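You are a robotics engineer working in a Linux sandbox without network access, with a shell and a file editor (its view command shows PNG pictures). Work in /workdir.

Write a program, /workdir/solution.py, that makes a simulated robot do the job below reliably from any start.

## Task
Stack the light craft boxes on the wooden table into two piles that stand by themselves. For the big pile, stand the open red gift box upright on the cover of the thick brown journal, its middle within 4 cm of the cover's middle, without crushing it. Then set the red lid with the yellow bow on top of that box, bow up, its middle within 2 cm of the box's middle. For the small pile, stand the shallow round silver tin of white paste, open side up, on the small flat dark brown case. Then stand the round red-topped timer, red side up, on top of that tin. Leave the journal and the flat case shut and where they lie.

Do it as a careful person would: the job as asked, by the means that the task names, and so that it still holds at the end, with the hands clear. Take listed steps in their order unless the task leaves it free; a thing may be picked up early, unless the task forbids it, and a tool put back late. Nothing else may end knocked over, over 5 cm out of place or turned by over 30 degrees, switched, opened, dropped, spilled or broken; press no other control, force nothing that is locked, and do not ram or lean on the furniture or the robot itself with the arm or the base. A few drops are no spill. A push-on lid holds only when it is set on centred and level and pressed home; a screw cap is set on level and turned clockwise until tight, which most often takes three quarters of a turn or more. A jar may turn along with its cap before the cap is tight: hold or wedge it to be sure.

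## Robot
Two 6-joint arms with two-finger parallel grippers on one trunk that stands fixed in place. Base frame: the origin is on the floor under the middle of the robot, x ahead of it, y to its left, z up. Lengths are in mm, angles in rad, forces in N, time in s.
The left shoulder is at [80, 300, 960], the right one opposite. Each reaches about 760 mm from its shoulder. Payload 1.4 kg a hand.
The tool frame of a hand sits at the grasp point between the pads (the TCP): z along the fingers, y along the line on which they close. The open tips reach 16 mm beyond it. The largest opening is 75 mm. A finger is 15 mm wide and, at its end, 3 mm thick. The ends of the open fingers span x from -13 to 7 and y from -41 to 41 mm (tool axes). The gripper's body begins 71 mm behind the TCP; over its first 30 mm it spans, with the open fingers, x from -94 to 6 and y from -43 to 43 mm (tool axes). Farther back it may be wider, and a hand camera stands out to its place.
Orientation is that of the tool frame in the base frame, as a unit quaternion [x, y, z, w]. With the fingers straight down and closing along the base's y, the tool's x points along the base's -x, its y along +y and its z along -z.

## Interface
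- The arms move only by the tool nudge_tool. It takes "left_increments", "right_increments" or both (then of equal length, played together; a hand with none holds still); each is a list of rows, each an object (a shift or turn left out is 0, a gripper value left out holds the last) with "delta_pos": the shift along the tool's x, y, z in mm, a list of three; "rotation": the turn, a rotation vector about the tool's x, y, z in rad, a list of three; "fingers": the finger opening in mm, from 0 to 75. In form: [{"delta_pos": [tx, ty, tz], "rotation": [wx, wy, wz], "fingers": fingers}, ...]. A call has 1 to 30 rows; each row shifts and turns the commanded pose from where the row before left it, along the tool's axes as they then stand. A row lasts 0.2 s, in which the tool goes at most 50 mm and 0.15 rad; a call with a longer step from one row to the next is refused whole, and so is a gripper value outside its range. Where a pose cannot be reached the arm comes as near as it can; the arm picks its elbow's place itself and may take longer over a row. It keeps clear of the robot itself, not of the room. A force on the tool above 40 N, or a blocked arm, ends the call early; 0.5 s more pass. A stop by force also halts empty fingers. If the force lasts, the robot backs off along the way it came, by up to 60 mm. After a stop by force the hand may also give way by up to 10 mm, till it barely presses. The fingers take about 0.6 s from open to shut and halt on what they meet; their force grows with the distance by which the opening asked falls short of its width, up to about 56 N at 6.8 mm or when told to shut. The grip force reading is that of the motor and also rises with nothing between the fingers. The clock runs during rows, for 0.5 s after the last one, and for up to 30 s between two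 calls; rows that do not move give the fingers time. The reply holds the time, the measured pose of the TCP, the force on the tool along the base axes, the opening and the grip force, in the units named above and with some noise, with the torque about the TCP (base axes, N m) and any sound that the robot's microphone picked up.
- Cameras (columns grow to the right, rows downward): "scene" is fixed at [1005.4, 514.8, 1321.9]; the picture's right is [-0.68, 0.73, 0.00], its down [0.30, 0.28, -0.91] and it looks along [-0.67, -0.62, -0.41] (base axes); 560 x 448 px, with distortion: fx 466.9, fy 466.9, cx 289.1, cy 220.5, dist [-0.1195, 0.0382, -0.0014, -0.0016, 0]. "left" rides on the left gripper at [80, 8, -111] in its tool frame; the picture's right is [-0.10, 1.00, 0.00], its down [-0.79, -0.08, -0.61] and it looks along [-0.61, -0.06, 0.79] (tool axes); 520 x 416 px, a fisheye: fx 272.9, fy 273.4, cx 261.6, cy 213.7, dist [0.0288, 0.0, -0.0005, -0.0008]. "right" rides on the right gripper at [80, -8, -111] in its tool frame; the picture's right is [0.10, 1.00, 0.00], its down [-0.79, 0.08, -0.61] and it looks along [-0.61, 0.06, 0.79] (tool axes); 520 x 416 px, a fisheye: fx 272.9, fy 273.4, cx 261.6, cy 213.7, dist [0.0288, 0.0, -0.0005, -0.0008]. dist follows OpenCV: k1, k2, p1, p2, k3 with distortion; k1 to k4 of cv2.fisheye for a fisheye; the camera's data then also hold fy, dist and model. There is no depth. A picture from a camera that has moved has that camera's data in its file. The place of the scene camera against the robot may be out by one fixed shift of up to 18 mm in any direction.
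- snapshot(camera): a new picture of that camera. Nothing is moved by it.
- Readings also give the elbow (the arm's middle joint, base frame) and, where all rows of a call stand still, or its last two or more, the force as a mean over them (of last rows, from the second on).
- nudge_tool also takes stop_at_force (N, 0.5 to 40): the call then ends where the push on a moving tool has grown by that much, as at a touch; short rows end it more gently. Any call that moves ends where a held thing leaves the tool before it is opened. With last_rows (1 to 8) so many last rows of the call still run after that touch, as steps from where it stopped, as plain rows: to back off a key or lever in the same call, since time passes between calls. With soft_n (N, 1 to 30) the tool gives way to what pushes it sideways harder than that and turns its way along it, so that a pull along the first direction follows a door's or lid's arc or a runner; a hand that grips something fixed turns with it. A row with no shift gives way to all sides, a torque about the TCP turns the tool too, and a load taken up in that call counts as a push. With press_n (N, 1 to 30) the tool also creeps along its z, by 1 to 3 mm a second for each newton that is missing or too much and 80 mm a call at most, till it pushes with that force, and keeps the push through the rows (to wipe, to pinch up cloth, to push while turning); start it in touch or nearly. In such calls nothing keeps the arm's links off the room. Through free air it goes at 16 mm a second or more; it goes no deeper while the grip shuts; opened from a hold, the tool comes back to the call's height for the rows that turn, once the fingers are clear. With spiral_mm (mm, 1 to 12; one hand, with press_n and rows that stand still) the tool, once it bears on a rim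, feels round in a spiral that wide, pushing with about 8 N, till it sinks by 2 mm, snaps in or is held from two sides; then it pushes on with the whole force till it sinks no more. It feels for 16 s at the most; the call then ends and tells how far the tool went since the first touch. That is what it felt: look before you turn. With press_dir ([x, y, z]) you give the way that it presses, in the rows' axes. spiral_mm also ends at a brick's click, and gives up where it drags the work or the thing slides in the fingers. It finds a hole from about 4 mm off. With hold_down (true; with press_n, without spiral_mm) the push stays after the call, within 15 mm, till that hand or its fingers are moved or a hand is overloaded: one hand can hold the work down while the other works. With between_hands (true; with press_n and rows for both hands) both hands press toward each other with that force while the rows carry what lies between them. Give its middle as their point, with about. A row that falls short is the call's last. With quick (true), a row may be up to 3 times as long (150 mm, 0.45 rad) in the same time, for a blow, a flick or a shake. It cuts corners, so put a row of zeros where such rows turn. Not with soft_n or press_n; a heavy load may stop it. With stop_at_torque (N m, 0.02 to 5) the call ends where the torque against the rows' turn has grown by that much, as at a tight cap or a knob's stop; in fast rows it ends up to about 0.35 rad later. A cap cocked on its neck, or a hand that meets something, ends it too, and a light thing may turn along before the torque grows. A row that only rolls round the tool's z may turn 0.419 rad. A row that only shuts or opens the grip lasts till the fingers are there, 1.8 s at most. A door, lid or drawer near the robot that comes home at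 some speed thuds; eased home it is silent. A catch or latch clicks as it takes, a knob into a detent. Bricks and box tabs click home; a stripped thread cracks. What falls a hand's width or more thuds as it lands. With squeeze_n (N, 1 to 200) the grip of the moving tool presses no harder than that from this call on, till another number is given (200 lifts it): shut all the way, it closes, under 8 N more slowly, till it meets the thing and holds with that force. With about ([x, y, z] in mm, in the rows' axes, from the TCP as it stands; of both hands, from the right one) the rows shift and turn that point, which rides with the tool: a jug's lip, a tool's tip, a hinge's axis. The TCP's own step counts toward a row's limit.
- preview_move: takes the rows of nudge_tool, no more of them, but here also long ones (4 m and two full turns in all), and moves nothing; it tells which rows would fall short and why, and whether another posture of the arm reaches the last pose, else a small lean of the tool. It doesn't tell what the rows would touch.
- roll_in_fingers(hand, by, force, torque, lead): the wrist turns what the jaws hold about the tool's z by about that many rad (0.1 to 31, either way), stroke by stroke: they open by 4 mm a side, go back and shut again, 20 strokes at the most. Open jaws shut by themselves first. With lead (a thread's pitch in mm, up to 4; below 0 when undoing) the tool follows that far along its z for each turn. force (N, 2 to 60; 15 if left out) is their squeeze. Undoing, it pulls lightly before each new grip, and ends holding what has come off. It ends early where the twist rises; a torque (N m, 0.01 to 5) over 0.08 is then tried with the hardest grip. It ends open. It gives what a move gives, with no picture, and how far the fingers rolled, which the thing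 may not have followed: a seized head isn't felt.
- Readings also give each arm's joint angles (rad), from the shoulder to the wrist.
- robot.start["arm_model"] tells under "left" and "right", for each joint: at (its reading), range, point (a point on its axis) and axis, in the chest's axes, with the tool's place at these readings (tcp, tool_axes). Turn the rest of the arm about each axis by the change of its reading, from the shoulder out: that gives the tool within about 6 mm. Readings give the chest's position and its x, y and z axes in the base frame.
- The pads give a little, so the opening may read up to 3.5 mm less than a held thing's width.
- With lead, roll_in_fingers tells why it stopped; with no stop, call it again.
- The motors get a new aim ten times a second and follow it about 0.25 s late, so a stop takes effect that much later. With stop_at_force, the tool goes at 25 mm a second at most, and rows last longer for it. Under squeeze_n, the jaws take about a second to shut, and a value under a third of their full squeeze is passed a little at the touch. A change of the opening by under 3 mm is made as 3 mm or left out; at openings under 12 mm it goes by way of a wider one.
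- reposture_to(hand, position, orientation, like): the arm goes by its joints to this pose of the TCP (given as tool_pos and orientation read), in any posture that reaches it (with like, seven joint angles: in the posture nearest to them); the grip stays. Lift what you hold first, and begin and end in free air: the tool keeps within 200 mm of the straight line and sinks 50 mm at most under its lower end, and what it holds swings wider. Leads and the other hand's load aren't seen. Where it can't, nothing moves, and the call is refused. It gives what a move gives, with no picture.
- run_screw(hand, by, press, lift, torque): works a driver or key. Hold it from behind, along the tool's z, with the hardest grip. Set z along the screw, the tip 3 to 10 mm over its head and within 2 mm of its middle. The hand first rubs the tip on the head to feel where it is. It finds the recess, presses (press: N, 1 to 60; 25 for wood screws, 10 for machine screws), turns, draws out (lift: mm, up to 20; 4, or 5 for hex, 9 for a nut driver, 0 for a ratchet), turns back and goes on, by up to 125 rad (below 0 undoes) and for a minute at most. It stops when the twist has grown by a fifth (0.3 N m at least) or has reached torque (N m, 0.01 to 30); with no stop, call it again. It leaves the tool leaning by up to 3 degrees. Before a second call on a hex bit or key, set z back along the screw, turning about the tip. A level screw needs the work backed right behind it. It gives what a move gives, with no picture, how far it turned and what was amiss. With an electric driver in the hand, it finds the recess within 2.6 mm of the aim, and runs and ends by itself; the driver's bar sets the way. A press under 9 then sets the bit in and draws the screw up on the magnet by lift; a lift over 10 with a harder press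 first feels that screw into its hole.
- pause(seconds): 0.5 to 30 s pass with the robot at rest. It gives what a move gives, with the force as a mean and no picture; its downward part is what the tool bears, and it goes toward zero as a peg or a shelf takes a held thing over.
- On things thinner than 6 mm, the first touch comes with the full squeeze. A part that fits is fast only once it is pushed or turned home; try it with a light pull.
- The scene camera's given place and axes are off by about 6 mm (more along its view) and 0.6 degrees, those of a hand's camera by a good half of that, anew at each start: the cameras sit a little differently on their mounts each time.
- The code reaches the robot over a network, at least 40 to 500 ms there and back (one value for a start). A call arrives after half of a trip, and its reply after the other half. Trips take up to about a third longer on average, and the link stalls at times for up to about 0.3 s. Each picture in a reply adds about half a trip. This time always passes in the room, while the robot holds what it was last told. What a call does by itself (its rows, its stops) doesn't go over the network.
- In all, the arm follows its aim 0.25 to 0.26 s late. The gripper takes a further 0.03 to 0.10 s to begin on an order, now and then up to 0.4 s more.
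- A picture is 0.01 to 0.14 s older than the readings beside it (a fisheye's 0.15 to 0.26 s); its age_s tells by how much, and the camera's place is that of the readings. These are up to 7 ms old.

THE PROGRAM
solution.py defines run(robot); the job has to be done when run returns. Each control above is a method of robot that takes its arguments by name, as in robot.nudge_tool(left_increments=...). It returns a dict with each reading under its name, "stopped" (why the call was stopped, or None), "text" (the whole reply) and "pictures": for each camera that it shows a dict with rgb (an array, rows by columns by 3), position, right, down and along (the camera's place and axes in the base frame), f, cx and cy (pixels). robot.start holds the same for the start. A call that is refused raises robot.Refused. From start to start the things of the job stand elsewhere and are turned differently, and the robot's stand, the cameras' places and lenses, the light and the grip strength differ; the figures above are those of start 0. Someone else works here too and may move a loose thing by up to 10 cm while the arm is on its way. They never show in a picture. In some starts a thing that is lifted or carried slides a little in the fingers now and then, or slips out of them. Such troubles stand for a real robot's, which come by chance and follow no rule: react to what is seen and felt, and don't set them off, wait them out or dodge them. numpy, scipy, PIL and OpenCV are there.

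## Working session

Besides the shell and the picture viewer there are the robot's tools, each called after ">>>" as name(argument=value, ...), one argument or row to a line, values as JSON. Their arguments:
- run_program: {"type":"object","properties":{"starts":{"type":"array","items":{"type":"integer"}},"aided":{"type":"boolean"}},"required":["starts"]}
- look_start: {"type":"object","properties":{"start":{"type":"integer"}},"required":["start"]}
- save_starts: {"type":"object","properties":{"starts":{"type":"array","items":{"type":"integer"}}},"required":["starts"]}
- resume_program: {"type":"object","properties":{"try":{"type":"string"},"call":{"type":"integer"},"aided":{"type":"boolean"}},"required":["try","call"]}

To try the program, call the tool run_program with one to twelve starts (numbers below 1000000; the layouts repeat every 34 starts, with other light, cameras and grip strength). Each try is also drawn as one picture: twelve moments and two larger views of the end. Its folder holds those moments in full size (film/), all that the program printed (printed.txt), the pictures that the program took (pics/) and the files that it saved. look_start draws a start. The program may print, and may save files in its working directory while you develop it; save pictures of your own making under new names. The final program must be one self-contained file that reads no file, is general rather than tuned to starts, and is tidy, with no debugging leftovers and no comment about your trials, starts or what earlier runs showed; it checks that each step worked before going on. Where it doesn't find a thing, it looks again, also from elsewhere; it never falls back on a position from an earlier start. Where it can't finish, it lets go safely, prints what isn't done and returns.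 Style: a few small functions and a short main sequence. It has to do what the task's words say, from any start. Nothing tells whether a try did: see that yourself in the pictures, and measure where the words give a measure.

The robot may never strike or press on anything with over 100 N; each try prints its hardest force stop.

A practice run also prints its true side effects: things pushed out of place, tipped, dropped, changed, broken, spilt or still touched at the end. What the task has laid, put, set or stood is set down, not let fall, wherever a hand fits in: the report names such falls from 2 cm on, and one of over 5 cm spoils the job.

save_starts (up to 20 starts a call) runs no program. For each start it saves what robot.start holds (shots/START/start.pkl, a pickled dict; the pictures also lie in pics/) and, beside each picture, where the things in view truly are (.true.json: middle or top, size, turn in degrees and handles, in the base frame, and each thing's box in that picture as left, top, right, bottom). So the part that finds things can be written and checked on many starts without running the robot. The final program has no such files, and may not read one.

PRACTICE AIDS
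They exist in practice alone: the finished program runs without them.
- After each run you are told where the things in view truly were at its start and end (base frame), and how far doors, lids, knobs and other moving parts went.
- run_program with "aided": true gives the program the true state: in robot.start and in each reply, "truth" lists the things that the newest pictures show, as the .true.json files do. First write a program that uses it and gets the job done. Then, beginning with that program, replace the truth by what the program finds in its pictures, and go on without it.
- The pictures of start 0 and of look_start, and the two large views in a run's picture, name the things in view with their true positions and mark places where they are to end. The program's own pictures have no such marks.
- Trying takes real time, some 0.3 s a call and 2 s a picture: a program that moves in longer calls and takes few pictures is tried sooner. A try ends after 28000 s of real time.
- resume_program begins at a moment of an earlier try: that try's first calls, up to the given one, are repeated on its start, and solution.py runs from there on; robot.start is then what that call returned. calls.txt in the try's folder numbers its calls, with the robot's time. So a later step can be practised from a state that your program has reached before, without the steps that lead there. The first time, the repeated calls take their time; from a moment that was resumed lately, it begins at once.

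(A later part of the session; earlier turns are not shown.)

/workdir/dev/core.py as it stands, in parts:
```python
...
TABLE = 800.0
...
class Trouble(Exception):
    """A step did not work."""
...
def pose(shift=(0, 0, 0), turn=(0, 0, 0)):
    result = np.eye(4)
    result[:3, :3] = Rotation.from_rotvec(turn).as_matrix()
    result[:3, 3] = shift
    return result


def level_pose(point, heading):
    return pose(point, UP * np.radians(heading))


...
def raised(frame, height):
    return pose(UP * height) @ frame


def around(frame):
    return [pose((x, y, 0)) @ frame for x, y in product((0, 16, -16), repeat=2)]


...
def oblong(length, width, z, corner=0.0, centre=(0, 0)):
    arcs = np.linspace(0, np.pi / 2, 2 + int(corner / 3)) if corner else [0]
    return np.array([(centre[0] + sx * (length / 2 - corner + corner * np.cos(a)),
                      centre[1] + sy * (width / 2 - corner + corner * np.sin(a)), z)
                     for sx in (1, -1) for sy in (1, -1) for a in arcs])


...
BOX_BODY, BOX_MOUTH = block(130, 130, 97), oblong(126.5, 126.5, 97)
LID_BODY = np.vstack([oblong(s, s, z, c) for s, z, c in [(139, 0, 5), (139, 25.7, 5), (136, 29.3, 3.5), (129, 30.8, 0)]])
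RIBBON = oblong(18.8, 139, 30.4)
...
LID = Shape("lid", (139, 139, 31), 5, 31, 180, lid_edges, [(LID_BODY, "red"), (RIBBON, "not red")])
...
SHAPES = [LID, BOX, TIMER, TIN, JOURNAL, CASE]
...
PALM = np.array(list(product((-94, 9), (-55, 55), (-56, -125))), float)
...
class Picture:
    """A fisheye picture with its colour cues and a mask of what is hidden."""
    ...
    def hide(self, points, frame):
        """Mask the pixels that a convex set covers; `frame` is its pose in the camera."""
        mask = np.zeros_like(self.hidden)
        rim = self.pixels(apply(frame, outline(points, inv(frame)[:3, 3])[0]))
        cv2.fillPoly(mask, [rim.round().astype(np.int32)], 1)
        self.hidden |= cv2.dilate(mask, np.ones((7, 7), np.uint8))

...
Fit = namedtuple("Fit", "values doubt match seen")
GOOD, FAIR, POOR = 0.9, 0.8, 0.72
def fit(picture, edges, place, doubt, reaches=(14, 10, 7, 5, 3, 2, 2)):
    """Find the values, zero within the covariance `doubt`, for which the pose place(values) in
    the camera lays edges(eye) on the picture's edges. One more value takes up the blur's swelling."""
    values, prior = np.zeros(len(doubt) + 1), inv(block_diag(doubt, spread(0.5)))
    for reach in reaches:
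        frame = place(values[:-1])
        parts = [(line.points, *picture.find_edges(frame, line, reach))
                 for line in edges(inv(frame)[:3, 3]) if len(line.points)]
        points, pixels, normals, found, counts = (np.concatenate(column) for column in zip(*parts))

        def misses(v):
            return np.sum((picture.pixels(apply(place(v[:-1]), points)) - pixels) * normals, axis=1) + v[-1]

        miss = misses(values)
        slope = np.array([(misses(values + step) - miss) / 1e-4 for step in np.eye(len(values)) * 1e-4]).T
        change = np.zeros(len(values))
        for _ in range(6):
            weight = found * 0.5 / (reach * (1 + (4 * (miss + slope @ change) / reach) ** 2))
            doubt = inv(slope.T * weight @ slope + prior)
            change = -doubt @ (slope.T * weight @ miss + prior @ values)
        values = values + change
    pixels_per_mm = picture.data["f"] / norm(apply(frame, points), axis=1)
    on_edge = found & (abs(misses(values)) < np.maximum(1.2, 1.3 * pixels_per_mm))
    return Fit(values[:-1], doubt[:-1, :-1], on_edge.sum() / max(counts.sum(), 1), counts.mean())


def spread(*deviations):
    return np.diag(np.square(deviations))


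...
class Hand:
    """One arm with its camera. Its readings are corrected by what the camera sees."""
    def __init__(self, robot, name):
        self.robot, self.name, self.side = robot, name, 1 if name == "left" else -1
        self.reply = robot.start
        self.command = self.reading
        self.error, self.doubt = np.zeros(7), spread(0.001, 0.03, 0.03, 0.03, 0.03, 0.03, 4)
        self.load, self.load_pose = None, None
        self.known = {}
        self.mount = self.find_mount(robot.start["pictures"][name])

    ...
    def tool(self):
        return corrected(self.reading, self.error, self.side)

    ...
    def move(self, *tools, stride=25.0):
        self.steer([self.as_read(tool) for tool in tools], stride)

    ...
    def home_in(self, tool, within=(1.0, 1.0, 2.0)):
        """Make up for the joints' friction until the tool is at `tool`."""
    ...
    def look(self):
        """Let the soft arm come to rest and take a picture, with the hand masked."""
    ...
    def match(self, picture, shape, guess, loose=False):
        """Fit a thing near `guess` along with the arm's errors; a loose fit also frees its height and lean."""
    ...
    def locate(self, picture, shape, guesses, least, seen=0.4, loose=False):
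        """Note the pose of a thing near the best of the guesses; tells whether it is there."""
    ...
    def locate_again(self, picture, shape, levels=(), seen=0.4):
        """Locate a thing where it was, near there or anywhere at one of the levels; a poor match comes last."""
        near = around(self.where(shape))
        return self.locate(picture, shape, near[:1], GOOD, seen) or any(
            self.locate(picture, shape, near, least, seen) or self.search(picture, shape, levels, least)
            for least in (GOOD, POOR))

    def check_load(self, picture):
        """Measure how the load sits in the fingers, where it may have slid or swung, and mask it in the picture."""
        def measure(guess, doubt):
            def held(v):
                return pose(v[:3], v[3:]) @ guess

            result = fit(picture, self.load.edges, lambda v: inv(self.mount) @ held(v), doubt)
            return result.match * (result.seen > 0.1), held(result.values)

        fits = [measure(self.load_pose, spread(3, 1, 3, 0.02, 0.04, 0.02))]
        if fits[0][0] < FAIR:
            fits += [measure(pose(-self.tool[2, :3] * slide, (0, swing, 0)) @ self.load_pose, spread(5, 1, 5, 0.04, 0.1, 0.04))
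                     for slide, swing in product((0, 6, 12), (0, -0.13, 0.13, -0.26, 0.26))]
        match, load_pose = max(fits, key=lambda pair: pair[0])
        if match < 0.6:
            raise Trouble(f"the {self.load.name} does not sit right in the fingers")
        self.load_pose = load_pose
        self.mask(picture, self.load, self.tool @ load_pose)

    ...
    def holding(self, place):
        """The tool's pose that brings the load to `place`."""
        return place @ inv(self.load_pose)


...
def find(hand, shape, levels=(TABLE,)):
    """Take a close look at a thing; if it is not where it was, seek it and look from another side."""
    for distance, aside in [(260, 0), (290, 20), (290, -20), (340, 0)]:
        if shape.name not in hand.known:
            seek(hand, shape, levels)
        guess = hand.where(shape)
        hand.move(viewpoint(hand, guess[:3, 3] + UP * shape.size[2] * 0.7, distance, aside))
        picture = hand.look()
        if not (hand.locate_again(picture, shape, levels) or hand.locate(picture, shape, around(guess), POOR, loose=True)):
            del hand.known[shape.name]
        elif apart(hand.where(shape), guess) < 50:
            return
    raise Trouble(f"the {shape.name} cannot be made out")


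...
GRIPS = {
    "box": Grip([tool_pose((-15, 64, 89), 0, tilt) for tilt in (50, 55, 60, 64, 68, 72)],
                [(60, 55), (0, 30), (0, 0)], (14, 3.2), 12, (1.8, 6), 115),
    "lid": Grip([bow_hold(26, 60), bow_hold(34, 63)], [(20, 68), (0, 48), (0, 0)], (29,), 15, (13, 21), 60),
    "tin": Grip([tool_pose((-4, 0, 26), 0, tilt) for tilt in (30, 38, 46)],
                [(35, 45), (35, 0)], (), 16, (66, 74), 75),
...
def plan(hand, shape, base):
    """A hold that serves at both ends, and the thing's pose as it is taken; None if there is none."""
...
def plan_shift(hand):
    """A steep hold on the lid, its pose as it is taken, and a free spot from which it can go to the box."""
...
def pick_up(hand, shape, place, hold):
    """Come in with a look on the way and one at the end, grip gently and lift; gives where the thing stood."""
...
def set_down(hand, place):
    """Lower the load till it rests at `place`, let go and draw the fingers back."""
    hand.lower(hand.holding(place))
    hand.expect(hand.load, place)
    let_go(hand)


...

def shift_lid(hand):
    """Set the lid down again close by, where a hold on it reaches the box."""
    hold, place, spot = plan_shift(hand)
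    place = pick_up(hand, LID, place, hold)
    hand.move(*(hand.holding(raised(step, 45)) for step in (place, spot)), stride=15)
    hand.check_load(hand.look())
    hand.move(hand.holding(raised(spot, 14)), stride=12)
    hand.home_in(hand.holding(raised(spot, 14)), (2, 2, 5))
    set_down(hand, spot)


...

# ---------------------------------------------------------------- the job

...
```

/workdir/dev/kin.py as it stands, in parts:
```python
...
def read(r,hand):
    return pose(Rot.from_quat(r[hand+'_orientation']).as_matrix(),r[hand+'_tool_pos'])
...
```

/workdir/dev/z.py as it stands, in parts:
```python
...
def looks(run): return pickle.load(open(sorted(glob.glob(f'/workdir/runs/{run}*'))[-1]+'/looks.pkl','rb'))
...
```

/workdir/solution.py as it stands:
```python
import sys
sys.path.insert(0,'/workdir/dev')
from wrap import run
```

```bash
cd /workdir/dev; cp core.py core_v4.py; python - <<'E'
p='core.py'
s=open(p).read()
def rep(a,b):
    global s
    assert s.count(a)==1,(s.count(a),a)
    s=s.replace(a,b)
old=s[s.index("def shift_lid(hand):"):s.index("# ---------------------------------------------------------------- the job")]
rep(old,'''def put_aside(hand, spot):
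    hand.move(hand.holding(raised(spot, 60)), stride=15)
    hand.check_load(hand.look())
    hand.move(hand.holding(raised(spot, 14)), stride=12)
    hand.home_in(hand.holding(raised(spot, 14)), (2, 2, 5))
    set_down(hand, spot)


def put_back(hand, lifted, place):
    for _ in range(3):
        if hand.load and hand.opening > GRIPS[hand.load.name].widths[0]:
            with suppress(Trouble):
                hand.move(raised(hand.tool, 25), lifted, hand.holding(raised(place, 20)), stride=15)
                set_down(hand, place)


def carry(hand, shape, base):
    """Take a thing to its base, or an awkward lid to a better spot; if that fails, put it back."""
    if chosen := plan(hand, shape, base):
        (hold, place), target = chosen, base
        put = {"box": put_box, "lid": put_lid}.get(shape.name, put_round)
    elif shape is LID:
        (hold, place, target), put = plan_shift(hand), put_aside
    else:
        raise Trouble(f"the hand cannot bring the {shape.name} to the {base.name}")
    place = pick_up(hand, shape, place, hold)
    lifted = raised(place @ hold, max(TABLE + GRIPS[shape.name].lift - place[2, 3], 40))
    try:
        hand.move(lifted, stride=18)
        put(hand, target)
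    except Trouble:
        put_back(hand, lifted, place)
        raise


''')
rep('''LID_BODY = np.vstack([oblong(s, s, z, c) for s, z, c in [(139, 0, 5), (139, 25.7, 5), (136, 29.3, 3.5), (129, 30.8, 0)]])''',
'''LID_BODY = np.vstack([oblong(side, side, z, corner)
                      for side, z, corner in [(139, 0, 5), (139, 25.7, 5), (136, 29.3, 3.5), (129, 30.8, 0)]])''')
rep('''            fits += [measure(pose(-self.tool[2, :3] * slide, (0, swing, 0)) @ self.load_pose, spread(5, 1, 5, 0.04, 0.1, 0.04))
                     for slide, swing in product((0, 6, 12), (0, -0.13, 0.13, -0.26, 0.26))]''',
'''            for slide, swing in product((0, 6, 12), (0, -0.13, 0.13, -0.26, 0.26, -0.42, 0.42)):
                slipped = pose(-self.tool[2, :3] * slide, (0, swing, 0)) @ self.load_pose
                fits.append(measure(slipped, spread(5, 1, 5, 0.04, 0.1, 0.04)))''')
rep('''        if not (hand.locate_again(picture, shape, levels) or hand.locate(picture, shape, around(guess), POOR, loose=True)):
''','''        if not (hand.locate_again(picture, shape, levels)
                or hand.locate(picture, shape, around(guess), POOR, loose=True)):
''')
open(p,'w').write(s)
E
awk 'length>120{print FILENAME": "FNR": "length}' core.py; python -m pyflakes core.py 2>&1 | head; wc -l core.py
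cat > t18.py <<'E'
import pickle,glob,random,time,warnings,numpy as np
from core import *
warnings.simplefilter('error')
random.seed(1); rng=np.random.default_rng(0); S={s.name:s for s in SHAPES}
files=sorted(glob.glob('/workdir/runs/03[125]*/looks.pkl')); t0=time.time(); n=0; bad=0
while time.time()-t0<300:
    l=random.choice(pickle.load(open(random.choice(files),'rb')))
    H=Hand.__new__(Hand); H.name=l['hand']; H.side=1 if H.name=='left' else -1; H.known={}
    H.reply=l['reply']; H.error=l['error']; H.doubt=l['doubt']; H.mount=l['mount']; H.load=S.get(l['load']); H.load_pose=l['load_pose']
    p=Picture(l['data']); p.hide(PALM,inv(H.mount))
    cam=(H.tool@H.mount)[:3,3]
    for sh in SHAPES:
        for k in range(4):
            g=level_pose((*(cam[:2]+rng.normal(size=2)*(20,60,150,300)[k]),rng.choice([800,815,837,908])),rng.uniform(0,360)); n+=1
            try: H.match(p,sh,g,k%2==1)
            except Exception as e: bad+=1; print(sh.name,(g[:3,3]-cam).round(),repr(e)[:100]) if bad<12 else 0
print(n,bad)
E
python t18.py
```

```text
python3.13: No module named pyflakes
992 core.py
box [  -7.   10. -101.] ValueError('not enough values to unpack (expected 5, got 0)')
lid [-2.  5. 42.] ValueError('not enough values to unpack (expected 5, got 0)')
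box [ -26.   -0. -104.] ValueError('not enough values to unpack (expected 5, got 0)')
box [ -10.   -3. -101.] ValueError('not enough values to unpack (expected 5, got 0)')
lid [-11.  -8.  20.] ValueError('not enough values to unpack (expected 5, got 0)')
lid [ 16. -14.  39.] ValueError('not enough values to unpack (expected 5, got 0)')
box [  63.   33. -125.] ValueError('not enough values to unpack (expected 5, got 0)')
box [ -61.   29. -105.] ValueError('not enough values to unpack (expected 5, got 0)')
lid [ -5. -22.  27.] ValueError('not enough values to unpack (expected 5, got 0)')
box [ -10.   49. -118.] ValueError('not enough values to unpack (expected 5, got 0)')
box [ -59.    3. -119.] ValueError('not enough values to unpack (expected 5, got 0)')
9432 58Exception ignored in: <_io.FileIO name='/workdir/runs/031_start52/looks.pkl' mode='rb' closefd=True>
Traceback (most recent call last):
  File "/workdir/dev/t18.py", line 7, in <module>
    l=random.choice(pickle.load(open(random.choice(files),'rb')))
ResourceWarning: unclosed file <_io.BufferedReader name='/workdir/runs/031_start52/looks.pkl'>
Exception ignored in: <_io.FileIO name='/workdir/runs/032_start56/looks.pkl' mode='rb' closefd=True>
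Traceback (most recent call last):
  File "/workdir/dev/t18.py", line 7, in <module>
    l=random.choice(pickle.load(open(random.choice(files),'rb')))
ResourceWarning: unclosed file <_io.BufferedReader name='/workdir/runs/032_start56/looks.pkl'>
Exception ignored in: <_io.FileIO name='/workdir/runs/032_start68/looks.pkl' mode='rb' closefd=True>
Traceback (most recent call last):
  File "/workdir/dev/t18.py", line 7, in <module>
    l=random.choice(pickle.load(open(random.choice(files),'rb')))
ResourceWarning: unclosed file <_io.BufferedReader name='/workdir/runs/032_start68/looks.pkl'>
Exception ignored in: <_io.FileIO name='/workdir/runs/032_start67/looks.pkl' mode='rb' closefd=True>
Traceback (most recent call last):
  File "/workdir/dev/t18.py", line 7, in <module>
    l=random.choice(pickle.load(open(random.choice(files),'rb')))
ResourceWarning: unclosed file <_io.BufferedReader name='/workdir/runs/032_start67/looks.pkl'>
Exception ignored in: <_io.FileIO name='/workdir/runs/035_start67/looks.pkl' mode='rb' closefd=True>
Traceback (most recent call last):
  File "/workdir/dev/t18.py", line 7, in <module>
    l=random.choice(pickle.load(open(random.choice(files),'rb')))
ResourceWarning: unclosed file <_io.BufferedReader name='/workdir/runs/035_start67/looks.pkl'>
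Exception ignored in: <_io.FileIO name='/workdir/runs/031_start54/looks.pkl' mode='rb' closefd=True>
Traceback (most recent call last):
  File "/workdir/dev/t18.py", line 7, in <module>
    l=random.choice(pickle.load(open(random.choice(files),'rb')))
ResourceWarning: unclosed file <_io.BufferedReader name='/workdir/runs/031_start54/looks.pkl'>
Exception ignored in: <_io.FileIO name='/workdir/runs/032_start68/looks.pkl' mode='rb' closefd=True>
Traceback (most recent call last):
  File "/workdir/dev/t18.py", line 7, in <module>
    l=random.choice(pickle.load(open(random.choice(files),'rb')))
ResourceWarning: unclosed file <_io.BufferedReader name='/workdir/runs/032_start68/looks.pkl'>
Exception ignored in: <_io.FileIO name='/workdir/runs/032_start64/looks.pkl' mode='rb' closefd=True>
Traceback (most recent call last):
  File "/workdir/dev/t18.py", line 7, in <module>
    l=random.choice(pickle.load(open(random.choice(files),'rb')))
ResourceWarning: unclosed file <_io.BufferedReader name='/workdir/runs/032_start64/looks.pkl'>
Exception ignored in: <_io.FileIO name='/workdir/runs/035_start65/looks.pkl' mode='rb' closefd=True>
Traceback (most recent call last):
  File "/workdir/dev/t18.py", line 7, in <module>
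    l=random.choice(pickle.load(open(random.choice(files),'rb')))
ResourceWarning: unclosed file <_io.BufferedReader name='/workdir/runs/035_start65/looks.pkl'>
Exception ignored in: <_io.FileIO name='/workdir/runs/032_start67/looks.pkl' mode='rb' closefd=True>
Traceback (most recent call last):
  File "/workdir/dev/t18.py", line 7, in <module>
    l=random.choice(pickle.load(open(random.choice(files),'rb')))
ResourceWarning: unclosed file <_io.BufferedReader name='/workdir/runs/032_start67/looks.pkl'>
Exception ignored in: <_io.FileIO name='/workdir/runs/031_start55/looks.pkl' mode='rb' closefd=True>
Traceback (most recent call last):
  File "/workdir/dev/t18.py", line 7, in <module>
    l=random.choice(pickle.load(open(random.choice(files),'rb')))
ResourceWarning: unclosed file <_io.BufferedReader name='/workdir/runs/031_start55/looks.pkl'>
Exception ignored in: <_io.FileIO name='/workdir/runs/031_start51/looks.pkl' mode='rb' closefd=True>
Traceback (most recent call last):
  File "/workdir/dev/t18.py", line 7, in <module>
    l=random.choice(pickle.load(open(random.choice(files),'rb')))
ResourceWarning: unclosed file <_io.BufferedReader name='/workdir/runs/031_start51/looks.pkl'>
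Exception ignored in: <_io.FileIO name='/workdir/runs/031_start48/looks.pkl' mode='rb' closefd=True>
Traceback (most recent call last):
  File "/workdir/dev/t18.py", line 7, in <module>
    l=random.choice(pickle.load(open(random.choice(files),'rb')))
ResourceWarning: unclosed file <_io.BufferedReader name='/workdir/runs/031_start48/looks.pkl'>
Exception ignored in: <_io.FileIO name='/workdir/runs/031_start48/looks.pkl' mode='rb' closefd=True>
Traceback (most recent call last):
  File "/workdir/dev/t18.py", line 7, in <module>
    l=random.choice(pickle.load(open(random.choice(files),'rb')))
ResourceWarning: unclosed file <_io.BufferedReader name='/workdir/runs/031_start48/looks.pkl'>
Exception ignored in: <_io.FileIO name='/workdir/runs/035_start57/looks.pkl' mode='rb' closefd=True>
Traceback (most recent call last):
  File "/workdir/dev/t18.py", line 7, in <module>
    l=random.choice(pickle.load(open(random.choice(files),'rb')))
ResourceWarning: unclosed file <_io.BufferedReader name='/workdir/runs/035_start57/looks.pkl'>
Exception ignored in: <_io.FileIO name='/workdir/runs/032_start64/looks.pkl' mode='rb' closefd=True>
Traceback (most recent call last):
  File "/workdir/dev/t18.py", line 7, in <module>
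    l=random.choice(pickle.load(open(random.choice(files),'rb')))
ResourceWarning: unclosed file <_io.BufferedReader name='/workdir/runs/032_start64/looks.pkl'>
Exception ignored in: <_io.FileIO name='/workdir/runs/031_start54/looks.pkl' mode='rb' closefd=True>
Traceback (most recent call last):
  File "/workdir/dev/t18.py", line 7, in <module>
    l=random.choice(pickle.load(open(random.choice(files),'rb')))
ResourceWarning: unclosed file <_io.BufferedReader name='/workdir/runs/031_start54/looks.pkl'>
Exception ignored in: <_io.FileIO name='/workdir/runs/031_start48/looks.pkl' mode='rb' closefd=True>
Traceback (most recent call last):
  File "/workdir/dev/t18.py", line 7, in <module>
    l=random.choice(pickle.load(open(random.choice(files),'rb')))
ResourceWarning: unclosed file <_io.BufferedReader name='/workdir/runs/031_start48/looks.pkl'>
Exception ignored in: <_io.FileIO name='/workdir/runs/031_start55/looks.pkl' mode='rb' closefd=True>
Traceback (most recent call last):
  File "/workdir/dev/t18.py", line 7, in <module>
    l=random.choice(pickle.load(open(random.choice(files),'rb')))
ResourceWarning: unclosed file <_io.BufferedReader name='/workdir/runs/031_start55/looks.pkl'>
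Exception ignored in: <_io.FileIO name='/workdir/runs/032_start67/looks.pkl' mode='rb' closefd=True>
Traceback (most recent call last):
  File "/workdir/dev/t18.py", line 7, in <module>
    l=random.choice(pickle.load(open(random.choice(files),'rb')))
ResourceWarning: unclosed file <_io.BufferedReader name='/workdir/runs/032_start67/looks.pkl'>
Exception ignored in: <_io.FileIO name='/workdir/runs/032_start68/looks.pkl' mode='rb' closefd=True>
Traceback (most recent call last):
  File "/workdir/dev/t18.py", line 7, in <module>
    l=random.choice(pickle.load(open(random.choice(files),'rb')))
ResourceWarning: unclosed file <_io.BufferedReader name='/workdir/runs/032_start68/looks.pkl'>
Exception ignored in: <_io.FileIO name='/workdir/runs/031_start55/looks.pkl' mode='rb' closefd=True>
Traceback (most recent call last):
  File "/workdir/dev/t18.py", line 7, in <module>
    l=random.choice(pickle.load(open(random.choice(files),'rb')))
ResourceWarning: unclosed file <_io.BufferedReader name='/workdir/runs/031_start55/looks.pkl'>
Exception ignored in: <_io.FileIO name='/workdir/runs/031_start55/looks.pkl' mode='rb' closefd=True>
Traceback (most recent call last):
  File "/workdir/dev/t18.py", line 7, in <module>
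    l=random.choice(pickle.load(open(random.choice(files),'rb')))
ResourceWarning: unclosed file <_io.BufferedReader name='/workdir/runs/031_start55/looks.pkl'>
Exception ignored in: <_io.FileIO name='/workdir/runs/031_start55/looks.pkl' mode='rb' closefd=True>
Traceback (most recent call last):
  File "/workdir/dev/t18.py", line 7, in <module>
    l=random.choice(pickle.load(open(random.choice(files),'rb')))
ResourceWarning: unclosed file <_io.BufferedReader name='/workdir/runs/031_start55/looks.pkl'>
Exception ignored in: <_io.FileIO name='/workdir/runs/032_start67/looks.pkl' mode='rb' closefd=True>
Traceback (most recent call last):
  File "/workdir/dev/t18.py", line 7, in <module>
    l=random.choice(pickle.load(open(random.choice(files),'rb')))
ResourceWarning: unclosed file <_io.BufferedReader name='/workdir/runs/032_start67/looks.pkl'>
Exception ignored in: <_io.FileIO name='/workdir/runs/032_start57/looks.pkl' mode='rb' closefd=True>
Traceback (most recent call last):
  File "/workdir/dev/t18.py", line 7, in <module>
    l=random.choice(pickle.load(open(random.choice(files),'rb')))
ResourceWarning: unclosed file <_io.BufferedReader name='/workdir/runs/032_start57/looks.pkl'>
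Exception ignored in: <_io.FileIO name='/workdir/runs/032_start66/looks.pkl' mode='rb' closefd=True>
Traceback (most recent call last):
  File "/workdir/dev/t18.py", line 7, in <module>
    l=random.choice(pickle.load(open(random.choice(files),'rb')))
ResourceWarning: unclosed file <_io.BufferedReader name='/workdir/runs/032_start66/looks.pkl'>
Exception ignored in: <_io.FileIO name='/workdir/runs/035_start57/looks.pkl' mode='rb' closefd=True>
Traceback (most recent call last):
  File "/workdir/dev/t18.py", line 7, in <module>
    l=random.choice(pickle.load(open(random.choice(files),'rb')))
ResourceWarning: unclosed file <_io.BufferedReader name='/workdir/runs/035_start57/looks.pkl'>
Exception ignored in: <_io.FileIO name='/workdir/runs/031_start51/looks.pkl' mode='rb' closefd=True>
Traceback (most recent call last):
  File "/workdir/dev/t18.py", line 7, in <module>
    l=random.choice(pickle.load(open(random.choice(files),'rb')))
ResourceWarning: unclosed file <_io.BufferedReader name='/workdir/runs/031_start51/looks.pkl'>
Exception ignored in: <_io.FileIO name='/workdir/runs/035_start67/looks.pkl' mode='rb' closefd=True>
Traceback (most recent call last):
  File "/workdir/dev/t18.py", line 7, in <module>
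    l=random.choice(pickle.load(open(random.choice(files),'rb')))
ResourceWarning: unclosed file <_io.BufferedReader name='/workdir/runs/035_start67/looks.pkl'>
Exception ignored in: <_io.FileIO name='/workdir/runs/032_start57/looks.pkl' mode='rb' closefd=True>
Traceback (most recent call last):
  File "/workdir/dev/t18.py", line 7, in <module>
    l=random.choice(pickle.load(open(random.choice(files),'rb')))
ResourceWarning: unclosed file <_io.BufferedReader name='/workdir/runs/032_start57/looks.pkl'>
Exception ignored in: <_io.FileIO name='/workdir/runs/032_start59/looks.pkl' mode='rb' closefd=True>
Traceback (most recent call last):
  File "/workdir/dev/t18.py", line 7, in <module>
    l=random.choice(pickle.load(open(random.choice(files),'rb')))
ResourceWarning: unclosed file <_io.BufferedReader name='/workdir/runs/032_start59/looks.pkl'>
Exception ignored in: <_io.FileIO name='/workdir/runs/035_start100/looks.pkl' mode='rb' closefd=True>
Traceback (most recent call last):
  File "/workdir/dev/t18.py", line 7, in <module>
    l=random.choice(pickle.load(open(random.choice(files),'rb')))
ResourceWarning: unclosed file <_io.BufferedReader name='/workdir/runs/035_start100/looks.pkl'>
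Exception ignored in: <_io.FileIO name='/workdir/runs/035_start100/looks.pkl' mode='rb' closefd=True>
Traceback (most recent call last):
  File "/workdir/dev/t18.py", line 7, in <module>
    l=random.choice(pickle.load(open(random.choice(files),'rb')))
ResourceWarning: unclosed file <_io.BufferedReader name='/workdir/runs/035_start100/looks.pkl'>
Exception ignored in: <_io.FileIO name='/workdir/runs/035_start91/looks.pkl' mode='rb' closefd=True>
Traceback (most recent call last):
  File "/workdir/dev/t18.py", line 7, in <module>
    l=random.choice(pickle.load(open(random.choice(files),'rb')))
ResourceWarning: unclosed file <_io.BufferedReader name='/workdir/runs/035_start91/looks.pkl'>
Exception ignored in: <_io.FileIO name='/workdir/runs/032_start57/looks.pkl' mode='rb' closefd=True>
Traceback (most recent call last):
  File "/workdir/dev/t18.py", line 7, in <module>
    l=random.choice(pickle.load(open(random.choice(files),'rb')))
ResourceWarning: unclosed file <_io.BufferedReader name='/workdir/runs/032_start57/looks.pkl'>
Exception ignored in: <_io.FileIO name='/workdir/runs/035_start63/looks.pkl' mode='rb' closefd=True>
Traceback (most recent call last):
  File "/workdir/dev/t18.py", line 7, in <module>
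    l=random.choice(pickle.load(open(random.choice(files),'rb')))
ResourceWarning: unclosed file <_io.BufferedReader name='/workdir/runs/035_start63/looks.pkl'>
Exception ignored in: <_io.FileIO name='/workdir/runs/035_start100/looks.pkl' mode='rb' closefd=True>
Traceback (most recent call last):
  File "/workdir/dev/t18.py", line 7, in <module>
    l=random.choice(pickle.load(open(random.choice(files),'rb')))
ResourceWarning: unclosed file <_io.BufferedReader name='/workdir/runs/035_start100/looks.pkl'>
Exception ignored in: <_io.FileIO name='/workdir/runs/035_start63/looks.pkl' mode='rb' closefd=True>
Traceback (most recent call last):
  File "/workdir/dev/t18.py", line 7, in <module>
    l=random.choice(pickle.load(open(random.choice(files),'rb')))
ResourceWarning: unclosed file <_io.BufferedReader name='/workdir/runs/035_start63/looks.pkl'>
Exception ignored in: <_io.FileIO name='/workdir/runs/031_start49/looks.pkl' mode='rb' closefd=True>
Traceback (most recent call last):
  File "/workdir/dev/t18.py", line 7, in <module>
    l=random.choice(pickle.load(open(random.choice(files),'rb')))
ResourceWarning: unclosed file <_io.BufferedReader name='/workdir/runs/031_start49/looks.pkl'>
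Exception ignored in: <_io.FileIO name='/workdir/runs/031_start55/looks.pkl' mode='rb' closefd=True>
Traceback (most recent call last):
  File "/workdir/dev/t18.py", line 7, in <module>
    l=random.choice(pickle.load(open(random.choice(files),'rb')))
ResourceWarning: unclosed file <_io.BufferedReader name='/workdir/runs/031_start55/looks.pkl'>
Exception ignored in: <_io.FileIO name='/workdir/runs/032_start64/looks.pkl' mode='rb' closefd=True>
Traceback (most recent call last):
  File "/workdir/dev/t18.py", line 7, in <module>
    l=random.choice(pickle.load(open(random.choice(files),'rb')))
< truncated lines 210-1757 >
...all last):
  File "/workdir/dev/t18.py", line 7, in <module>
    l=random.choice(pickle.load(open(random.choice(files),'rb')))
ResourceWarning: unclosed file <_io.BufferedReader name='/workdir/runs/032_start57/looks.pkl'>
Exception ignored in: <_io.FileIO name='/workdir/runs/035_start100/looks.pkl' mode='rb' closefd=True>
Traceback (most recent call last):
  File "/workdir/dev/t18.py", line 7, in <module>
    l=random.choice(pickle.load(open(random.choice(files),'rb')))
ResourceWarning: unclosed file <_io.BufferedReader name='/workdir/runs/035_start100/looks.pkl'>
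Exception ignored in: <_io.FileIO name='/workdir/runs/032_start62/looks.pkl' mode='rb' closefd=True>
Traceback (most recent call last):
  File "/workdir/dev/t18.py", line 7, in <module>
    l=random.choice(pickle.load(open(random.choice(files),'rb')))
ResourceWarning: unclosed file <_io.BufferedReader name='/workdir/runs/032_start62/looks.pkl'>
Exception ignored in: <_io.FileIO name='/workdir/runs/035_start100/looks.pkl' mode='rb' closefd=True>
Traceback (most recent call last):
  File "/workdir/dev/t18.py", line 7, in <module>
    l=random.choice(pickle.load(open(random.choice(files),'rb')))
ResourceWarning: unclosed file <_io.BufferedReader name='/workdir/runs/035_start100/looks.pkl'>
Exception ignored in: <_io.FileIO name='/workdir/runs/031_start48/looks.pkl' mode='rb' closefd=True>
Traceback (most recent call last):
  File "/workdir/dev/t18.py", line 7, in <module>
    l=random.choice(pickle.load(open(random.choice(files),'rb')))
ResourceWarning: unclosed file <_io.BufferedReader name='/workdir/runs/031_start48/looks.pkl'>
Exception ignored in: <_io.FileIO name='/workdir/runs/032_start67/looks.pkl' mode='rb' closefd=True>
Traceback (most recent call last):
  File "/workdir/dev/t18.py", line 7, in <module>
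    l=random.choice(pickle.load(open(random.choice(files),'rb')))
ResourceWarning: unclosed file <_io.BufferedReader name='/workdir/runs/032_start67/looks.pkl'>
Exception ignored in: <_io.FileIO name='/workdir/runs/032_start67/looks.pkl' mode='rb' closefd=True>
Traceback (most recent call last):
  File "/workdir/dev/t18.py", line 7, in <module>
    l=random.choice(pickle.load(open(random.choice(files),'rb')))
ResourceWarning: unclosed file <_io.BufferedReader name='/workdir/runs/032_start67/looks.pkl'>
Exception ignored in: <_io.FileIO name='/workdir/runs/032_start57/looks.pkl' mode='rb' closefd=True>
Traceback (most recent call last):
  File "/workdir/dev/t18.py", line 7, in <module>
    l=random.choice(pickle.load(open(random.choice(files),'rb')))
ResourceWarning: unclosed file <_io.BufferedReader name='/workdir/runs/032_start57/looks.pkl'>
Exception ignored in: <_io.FileIO name='/workdir/runs/032_start64/looks.pkl' mode='rb' closefd=True>
Traceback (most recent call last):
  File "/workdir/dev/t18.py", line 7, in <module>
    l=random.choice(pickle.load(open(random.choice(files),'rb')))
ResourceWarning: unclosed file <_io.BufferedReader name='/workdir/runs/032_start64/looks.pkl'>
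Exception ignored in: <_io.FileIO name='/workdir/runs/035_start91/looks.pkl' mode='rb' closefd=True>
Traceback (most recent call last):
  File "/workdir/dev/t18.py", line 7, in <module>
    l=random.choice(pickle.load(open(random.choice(files),'rb')))
ResourceWarning: unclosed file <_io.BufferedReader name='/workdir/runs/035_start91/looks.pkl'>
Exception ignored in: <_io.FileIO name='/workdir/runs/032_start68/looks.pkl' mode='rb' closefd=True>
Traceback (most recent call last):
  File "/workdir/dev/t18.py", line 7, in <module>
    l=random.choice(pickle.load(open(random.choice(files),'rb')))
ResourceWarning: unclosed file <_io.BufferedReader name='/workdir/runs/032_start68/looks.pkl'>
Exception ignored in: <_io.FileIO name='/workdir/runs/035_start67/looks.pkl' mode='rb' closefd=True>
Traceback (most recent call last):
  File "/workdir/dev/t18.py", line 7, in <module>
    l=random.choice(pickle.load(open(random.choice(files),'rb')))
ResourceWarning: unclosed file <_io.BufferedReader name='/workdir/runs/035_start67/looks.pkl'>
Exception ignored in: <_io.FileIO name='/workdir/runs/032_start64/looks.pkl' mode='rb' closefd=True>
Traceback (most recent call last):
  File "/workdir/dev/t18.py", line 7, in <module>
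    l=random.choice(pickle.load(open(random.choice(files),'rb')))
ResourceWarning: unclosed file <_io.BufferedReader name='/workdir/runs/032_start64/looks.pkl'>
Exception ignored in: <_io.FileIO name='/workdir/runs/035_start57/looks.pkl' mode='rb' closefd=True>
Traceback (most recent call last):
  File "/workdir/dev/t18.py", line 7, in <module>
    l=random.choice(pickle.load(open(random.choice(files),'rb')))
ResourceWarning: unclosed file <_io.BufferedReader name='/workdir/runs/035_start57/looks.pkl'>
Exception ignored in: <_io.FileIO name='/workdir/runs/032_start56/looks.pkl' mode='rb' closefd=True>
Traceback (most recent call last):
  File "/workdir/dev/t18.py", line 7, in <module>
    l=random.choice(pickle.load(open(random.choice(files),'rb')))
ResourceWarning: unclosed file <_io.BufferedReader name='/workdir/runs/032_start56/looks.pkl'>
Exception ignored in: <_io.FileIO name='/workdir/runs/032_start67/looks.pkl' mode='rb' closefd=True>
Traceback (most recent call last):
  File "/workdir/dev/t18.py", line 7, in <module>
    l=random.choice(pickle.load(open(random.choice(files),'rb')))
ResourceWarning: unclosed file <_io.BufferedReader name='/workdir/runs/032_start67/looks.pkl'>
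Exception ignored in: <_io.FileIO name='/workdir/runs/035_start100/looks.pkl' mode='rb' closefd=True>
Traceback (most recent call last):
  File "/workdir/dev/t18.py", line 7, in <module>
    l=random.choice(pickle.load(open(random.choice(files),'rb')))
ResourceWarning: unclosed file <_io.BufferedReader name='/workdir/runs/035_start100/looks.pkl'>
Exception ignored in: <_io.FileIO name='/workdir/runs/032_start57/looks.pkl' mode='rb' closefd=True>
Traceback (most recent call last):
  File "/workdir/dev/t18.py", line 7, in <module>
    l=random.choice(pickle.load(open(random.choice(files),'rb')))
ResourceWarning: unclosed file <_io.BufferedReader name='/workdir/runs/032_start57/looks.pkl'>
Exception ignored in: <_io.FileIO name='/workdir/runs/032_start67/looks.pkl' mode='rb' closefd=True>
Traceback (most recent call last):
  File "/workdir/dev/t18.py", line 7, in <module>
    l=random.choice(pickle.load(open(random.choice(files),'rb')))
ResourceWarning: unclosed file <_io.BufferedReader name='/workdir/runs/032_start67/looks.pkl'>
Exception ignored in: <_io.FileIO name='/workdir/runs/035_start91/looks.pkl' mode='rb' closefd=True>
Traceback (most recent call last):
  File "/workdir/dev/t18.py", line 7, in <module>
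    l=random.choice(pickle.load(open(random.choice(files),'rb')))
ResourceWarning: unclosed file <_io.BufferedReader name='/workdir/runs/035_start91/looks.pkl'>
Exception ignored in: <_io.FileIO name='/workdir/runs/031_start54/looks.pkl' mode='rb' closefd=True>
Traceback (most recent call last):
  File "/workdir/dev/t18.py", line 7, in <module>
    l=random.choice(pickle.load(open(random.choice(files),'rb')))
ResourceWarning: unclosed file <_io.BufferedReader name='/workdir/runs/031_start54/looks.pkl'>
Exception ignored in: <_io.FileIO name='/workdir/runs/035_start100/looks.pkl' mode='rb' closefd=True>
Traceback (most recent call last):
  File "/workdir/dev/t18.py", line 7, in <module>
    l=random.choice(pickle.load(open(random.choice(files),'rb')))
ResourceWarning: unclosed file <_io.BufferedReader name='/workdir/runs/035_start100/looks.pkl'>
Exception ignored in: <_io.FileIO name='/workdir/runs/035_start91/looks.pkl' mode='rb' closefd=True>
Traceback (most recent call last):
  File "/workdir/dev/t18.py", line 7, in <module>
    l=random.choice(pickle.load(open(random.choice(files),'rb')))
ResourceWarning: unclosed file <_io.BufferedReader name='/workdir/runs/035_start91/looks.pkl'>
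Exception ignored in: <_io.FileIO name='/workdir/runs/035_start63/looks.pkl' mode='rb' closefd=True>
Traceback (most recent call last):
  File "/workdir/dev/t18.py", line 7, in <module>
    l=random.choice(pickle.load(open(random.choice(files),'rb')))
ResourceWarning: unclosed file <_io.BufferedReader name='/workdir/runs/035_start63/looks.pkl'>
Exception ignored in: <_io.FileIO name='/workdir/runs/032_start64/looks.pkl' mode='rb' closefd=True>
Traceback (most recent call last):
  File "/workdir/dev/t18.py", line 7, in <module>
    l=random.choice(pickle.load(open(random.choice(files),'rb')))
ResourceWarning: unclosed file <_io.BufferedReader name='/workdir/runs/032_start64/looks.pkl'>
Exception ignored in: <_io.FileIO name='/workdir/runs/035_start65/looks.pkl' mode='rb' closefd=True>
Traceback (most recent call last):
  File "/workdir/dev/t18.py", line 7, in <module>
    l=random.choice(pickle.load(open(random.choice(files),'rb')))
ResourceWarning: unclosed file <_io.BufferedReader name='/workdir/runs/035_start65/looks.pkl'>
Exception ignored in: <_io.FileIO name='/workdir/runs/032_start68/looks.pkl' mode='rb' closefd=True>
Traceback (most recent call last):
  File "/workdir/dev/t18.py", line 7, in <module>
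    l=random.choice(pickle.load(open(random.choice(files),'rb')))
ResourceWarning: unclosed file <_io.BufferedReader name='/workdir/runs/032_start68/looks.pkl'>
Exception ignored in: <_io.FileIO name='/workdir/runs/031_start55/looks.pkl' mode='rb' closefd=True>
Traceback (most recent call last):
  File "/workdir/dev/t18.py", line 7, in <module>
    l=random.choice(pickle.load(open(random.choice(files),'rb')))
ResourceWarning: unclosed file <_io.BufferedReader name='/workdir/runs/031_start55/looks.pkl'>
Exception ignored in: <_io.FileIO name='/workdir/runs/035_start67/looks.pkl' mode='rb' closefd=True>
Traceback (most recent call last):
  File "/workdir/dev/t18.py", line 7, in <module>
    l=random.choice(pickle.load(open(random.choice(files),'rb')))
ResourceWarning: unclosed file <_io.BufferedReader name='/workdir/runs/035_start67/looks.pkl'>
Exception ignored in: <_io.FileIO name='/workdir/runs/035_start67/looks.pkl' mode='rb' closefd=True>
Traceback (most recent call last):
  File "/workdir/dev/t18.py", line 7, in <module>
    l=random.choice(pickle.load(open(random.choice(files),'rb')))
ResourceWarning: unclosed file <_io.BufferedReader name='/workdir/runs/035_start67/looks.pkl'>
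Exception ignored in: <_io.FileIO name='/workdir/runs/032_start66/looks.pkl' mode='rb' closefd=True>
Traceback (most recent call last):
  File "/workdir/dev/t18.py", line 7, in <module>
    l=random.choice(pickle.load(open(random.choice(files),'rb')))
ResourceWarning: unclosed file <_io.BufferedReader name='/workdir/runs/032_start66/looks.pkl'>
Exception ignored in: <_io.FileIO name='/workdir/runs/035_start67/looks.pkl' mode='rb' closefd=True>
Traceback (most recent call last):
  File "/workdir/dev/t18.py", line 7, in <module>
    l=random.choice(pickle.load(open(random.choice(files),'rb')))
ResourceWarning: unclosed file <_io.BufferedReader name='/workdir/runs/035_start67/looks.pkl'>
Exception ignored in: <_io.FileIO name='/workdir/runs/035_start67/looks.pkl' mode='rb' closefd=True>
Traceback (most recent call last):
  File "/workdir/dev/t18.py", line 7, in <module>
    l=random.choice(pickle.load(open(random.choice(files),'rb')))
ResourceWarning: unclosed file <_io.BufferedReader name='/workdir/runs/035_start67/looks.pkl'>
Exception ignored in: <_io.FileIO name='/workdir/runs/032_start64/looks.pkl' mode='rb' closefd=True>
Traceback (most recent call last):
  File "/workdir/dev/t18.py", line 7, in <module>
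    l=random.choice(pickle.load(open(random.choice(files),'rb')))
ResourceWarning: unclosed file <_io.BufferedReader name='/workdir/runs/032_start64/looks.pkl'>
Exception ignored in: <_io.FileIO name='/workdir/runs/032_start56/looks.pkl' mode='rb' closefd=True>
Traceback (most recent call last):
  File "/workdir/dev/t18.py", line 7, in <module>
    l=random.choice(pickle.load(open(random.choice(files),'rb')))
ResourceWarning: unclosed file <_io.BufferedReader name='/workdir/runs/032_start56/looks.pkl'>
Exception ignored in: <_io.FileIO name='/workdir/runs/031_start50/looks.pkl' mode='rb' closefd=True>
Traceback (most recent call last):
  File "/workdir/dev/t18.py", line 7, in <module>
    l=random.choice(pickle.load(open(random.choice(files),'rb')))
ResourceWarning: unclosed file <_io.BufferedReader name='/workdir/runs/031_start50/looks.pkl'>
Exception ignored in: <_io.FileIO name='/workdir/runs/035_start65/looks.pkl' mode='rb' closefd=True>
Traceback (most recent call last):
  File "/workdir/dev/t18.py", line 7, in <module>
    l=random.choice(pickle.load(open(random.choice(files),'rb')))
ResourceWarning: unclosed file <_io.BufferedReader name='/workdir/runs/035_start65/looks.pkl'>
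Exception ignored in: <_io.FileIO name='/workdir/runs/032_start62/looks.pkl' mode='rb' closefd=True>
Traceback (most recent call last):
  File "/workdir/dev/t18.py", line 7, in <module>
    l=random.choice(pickle.load(open(random.choice(files),'rb')))
ResourceWarning: unclosed file <_io.BufferedReader name='/workdir/runs/032_start62/looks.pkl'>
Exception ignored in: <_io.FileIO name='/workdir/runs/032_start66/looks.pkl' mode='rb' closefd=True>
Traceback (most recent call last):
  File "/workdir/dev/t18.py", line 7, in <module>
    l=random.choice(pickle.load(open(random.choice(files),'rb')))
ResourceWarning: unclosed file <_io.BufferedReader name='/workdir/runs/032_start66/looks.pkl'>
Exception ignored in: <_io.FileIO name='/workdir/runs/035_start91/looks.pkl' mode='rb' closefd=True>
Traceback (most recent call last):
  File "/workdir/dev/t18.py", line 7, in <module>
    l=random.choice(pickle.load(open(random.choice(files),'rb')))
ResourceWarning: unclosed file <_io.BufferedReader name='/workdir/runs/035_start91/looks.pkl'>
Exception ignored in: <_io.FileIO name='/workdir/runs/032_start57/looks.pkl' mode='rb' closefd=True>
Traceback (most recent call last):
  File "/workdir/dev/t18.py", line 7, in <module>
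    l=random.choice(pickle.load(open(random.choice(files),'rb')))
ResourceWarning: unclosed file <_io.BufferedReader name='/workdir/runs/032_start57/looks.pkl'>
Exception ignored in: <_io.FileIO name='/workdir/runs/032_start67/looks.pkl' mode='rb' closefd=True>
Traceback (most recent call last):
  File "/workdir/dev/t18.py", line 7, in <module>
    l=random.choice(pickle.load(open(random.choice(files),'rb')))
ResourceWarning: unclosed file <_io.BufferedReader name='/workdir/runs/032_start67/looks.pkl'>
```

```bash
cd /workdir/dev; python - <<'E'
p='core.py'
s=open(p).read()
a='''                 for line in edges(inv(frame)[:3, 3]) if len(line.points)]
'''
assert s.count(a)==1
s=s.replace(a,a+'''        if not parts:
            return Fit(values[:-1], None, 0, 0)
''')
open(p,'w').write(s)
E
sed -i "s/warnings.simplefilter('error')/warnings.simplefilter('error',RuntimeWarning)/; s/<300/<150/" t18.py; python t18.py 2>&1 | tail -8 | cut -c1-200
cp core.py ../solution.py; cd ..; python - <<'E'
import ast,re
src=open('solution.py').read(); t=ast.parse(src)
names=[n.name for n in ast.walk(t) if isinstance(n,(ast.FunctionDef,ast.ClassDef))]+[x.id for n in t.body if isinstance(n,ast.Assign) for tg in n.targets for x in ast.walk(tg) if isinstance(x,ast.Name)]
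print('unused:',[n for n in names if len(re.findall(r'\b'+n+r'\b',src))<2]); print(re.findall(r'open\(|truth|pickle|sys\.',src))
E
```

```text
4800 0
unused: ['run']
[]
```

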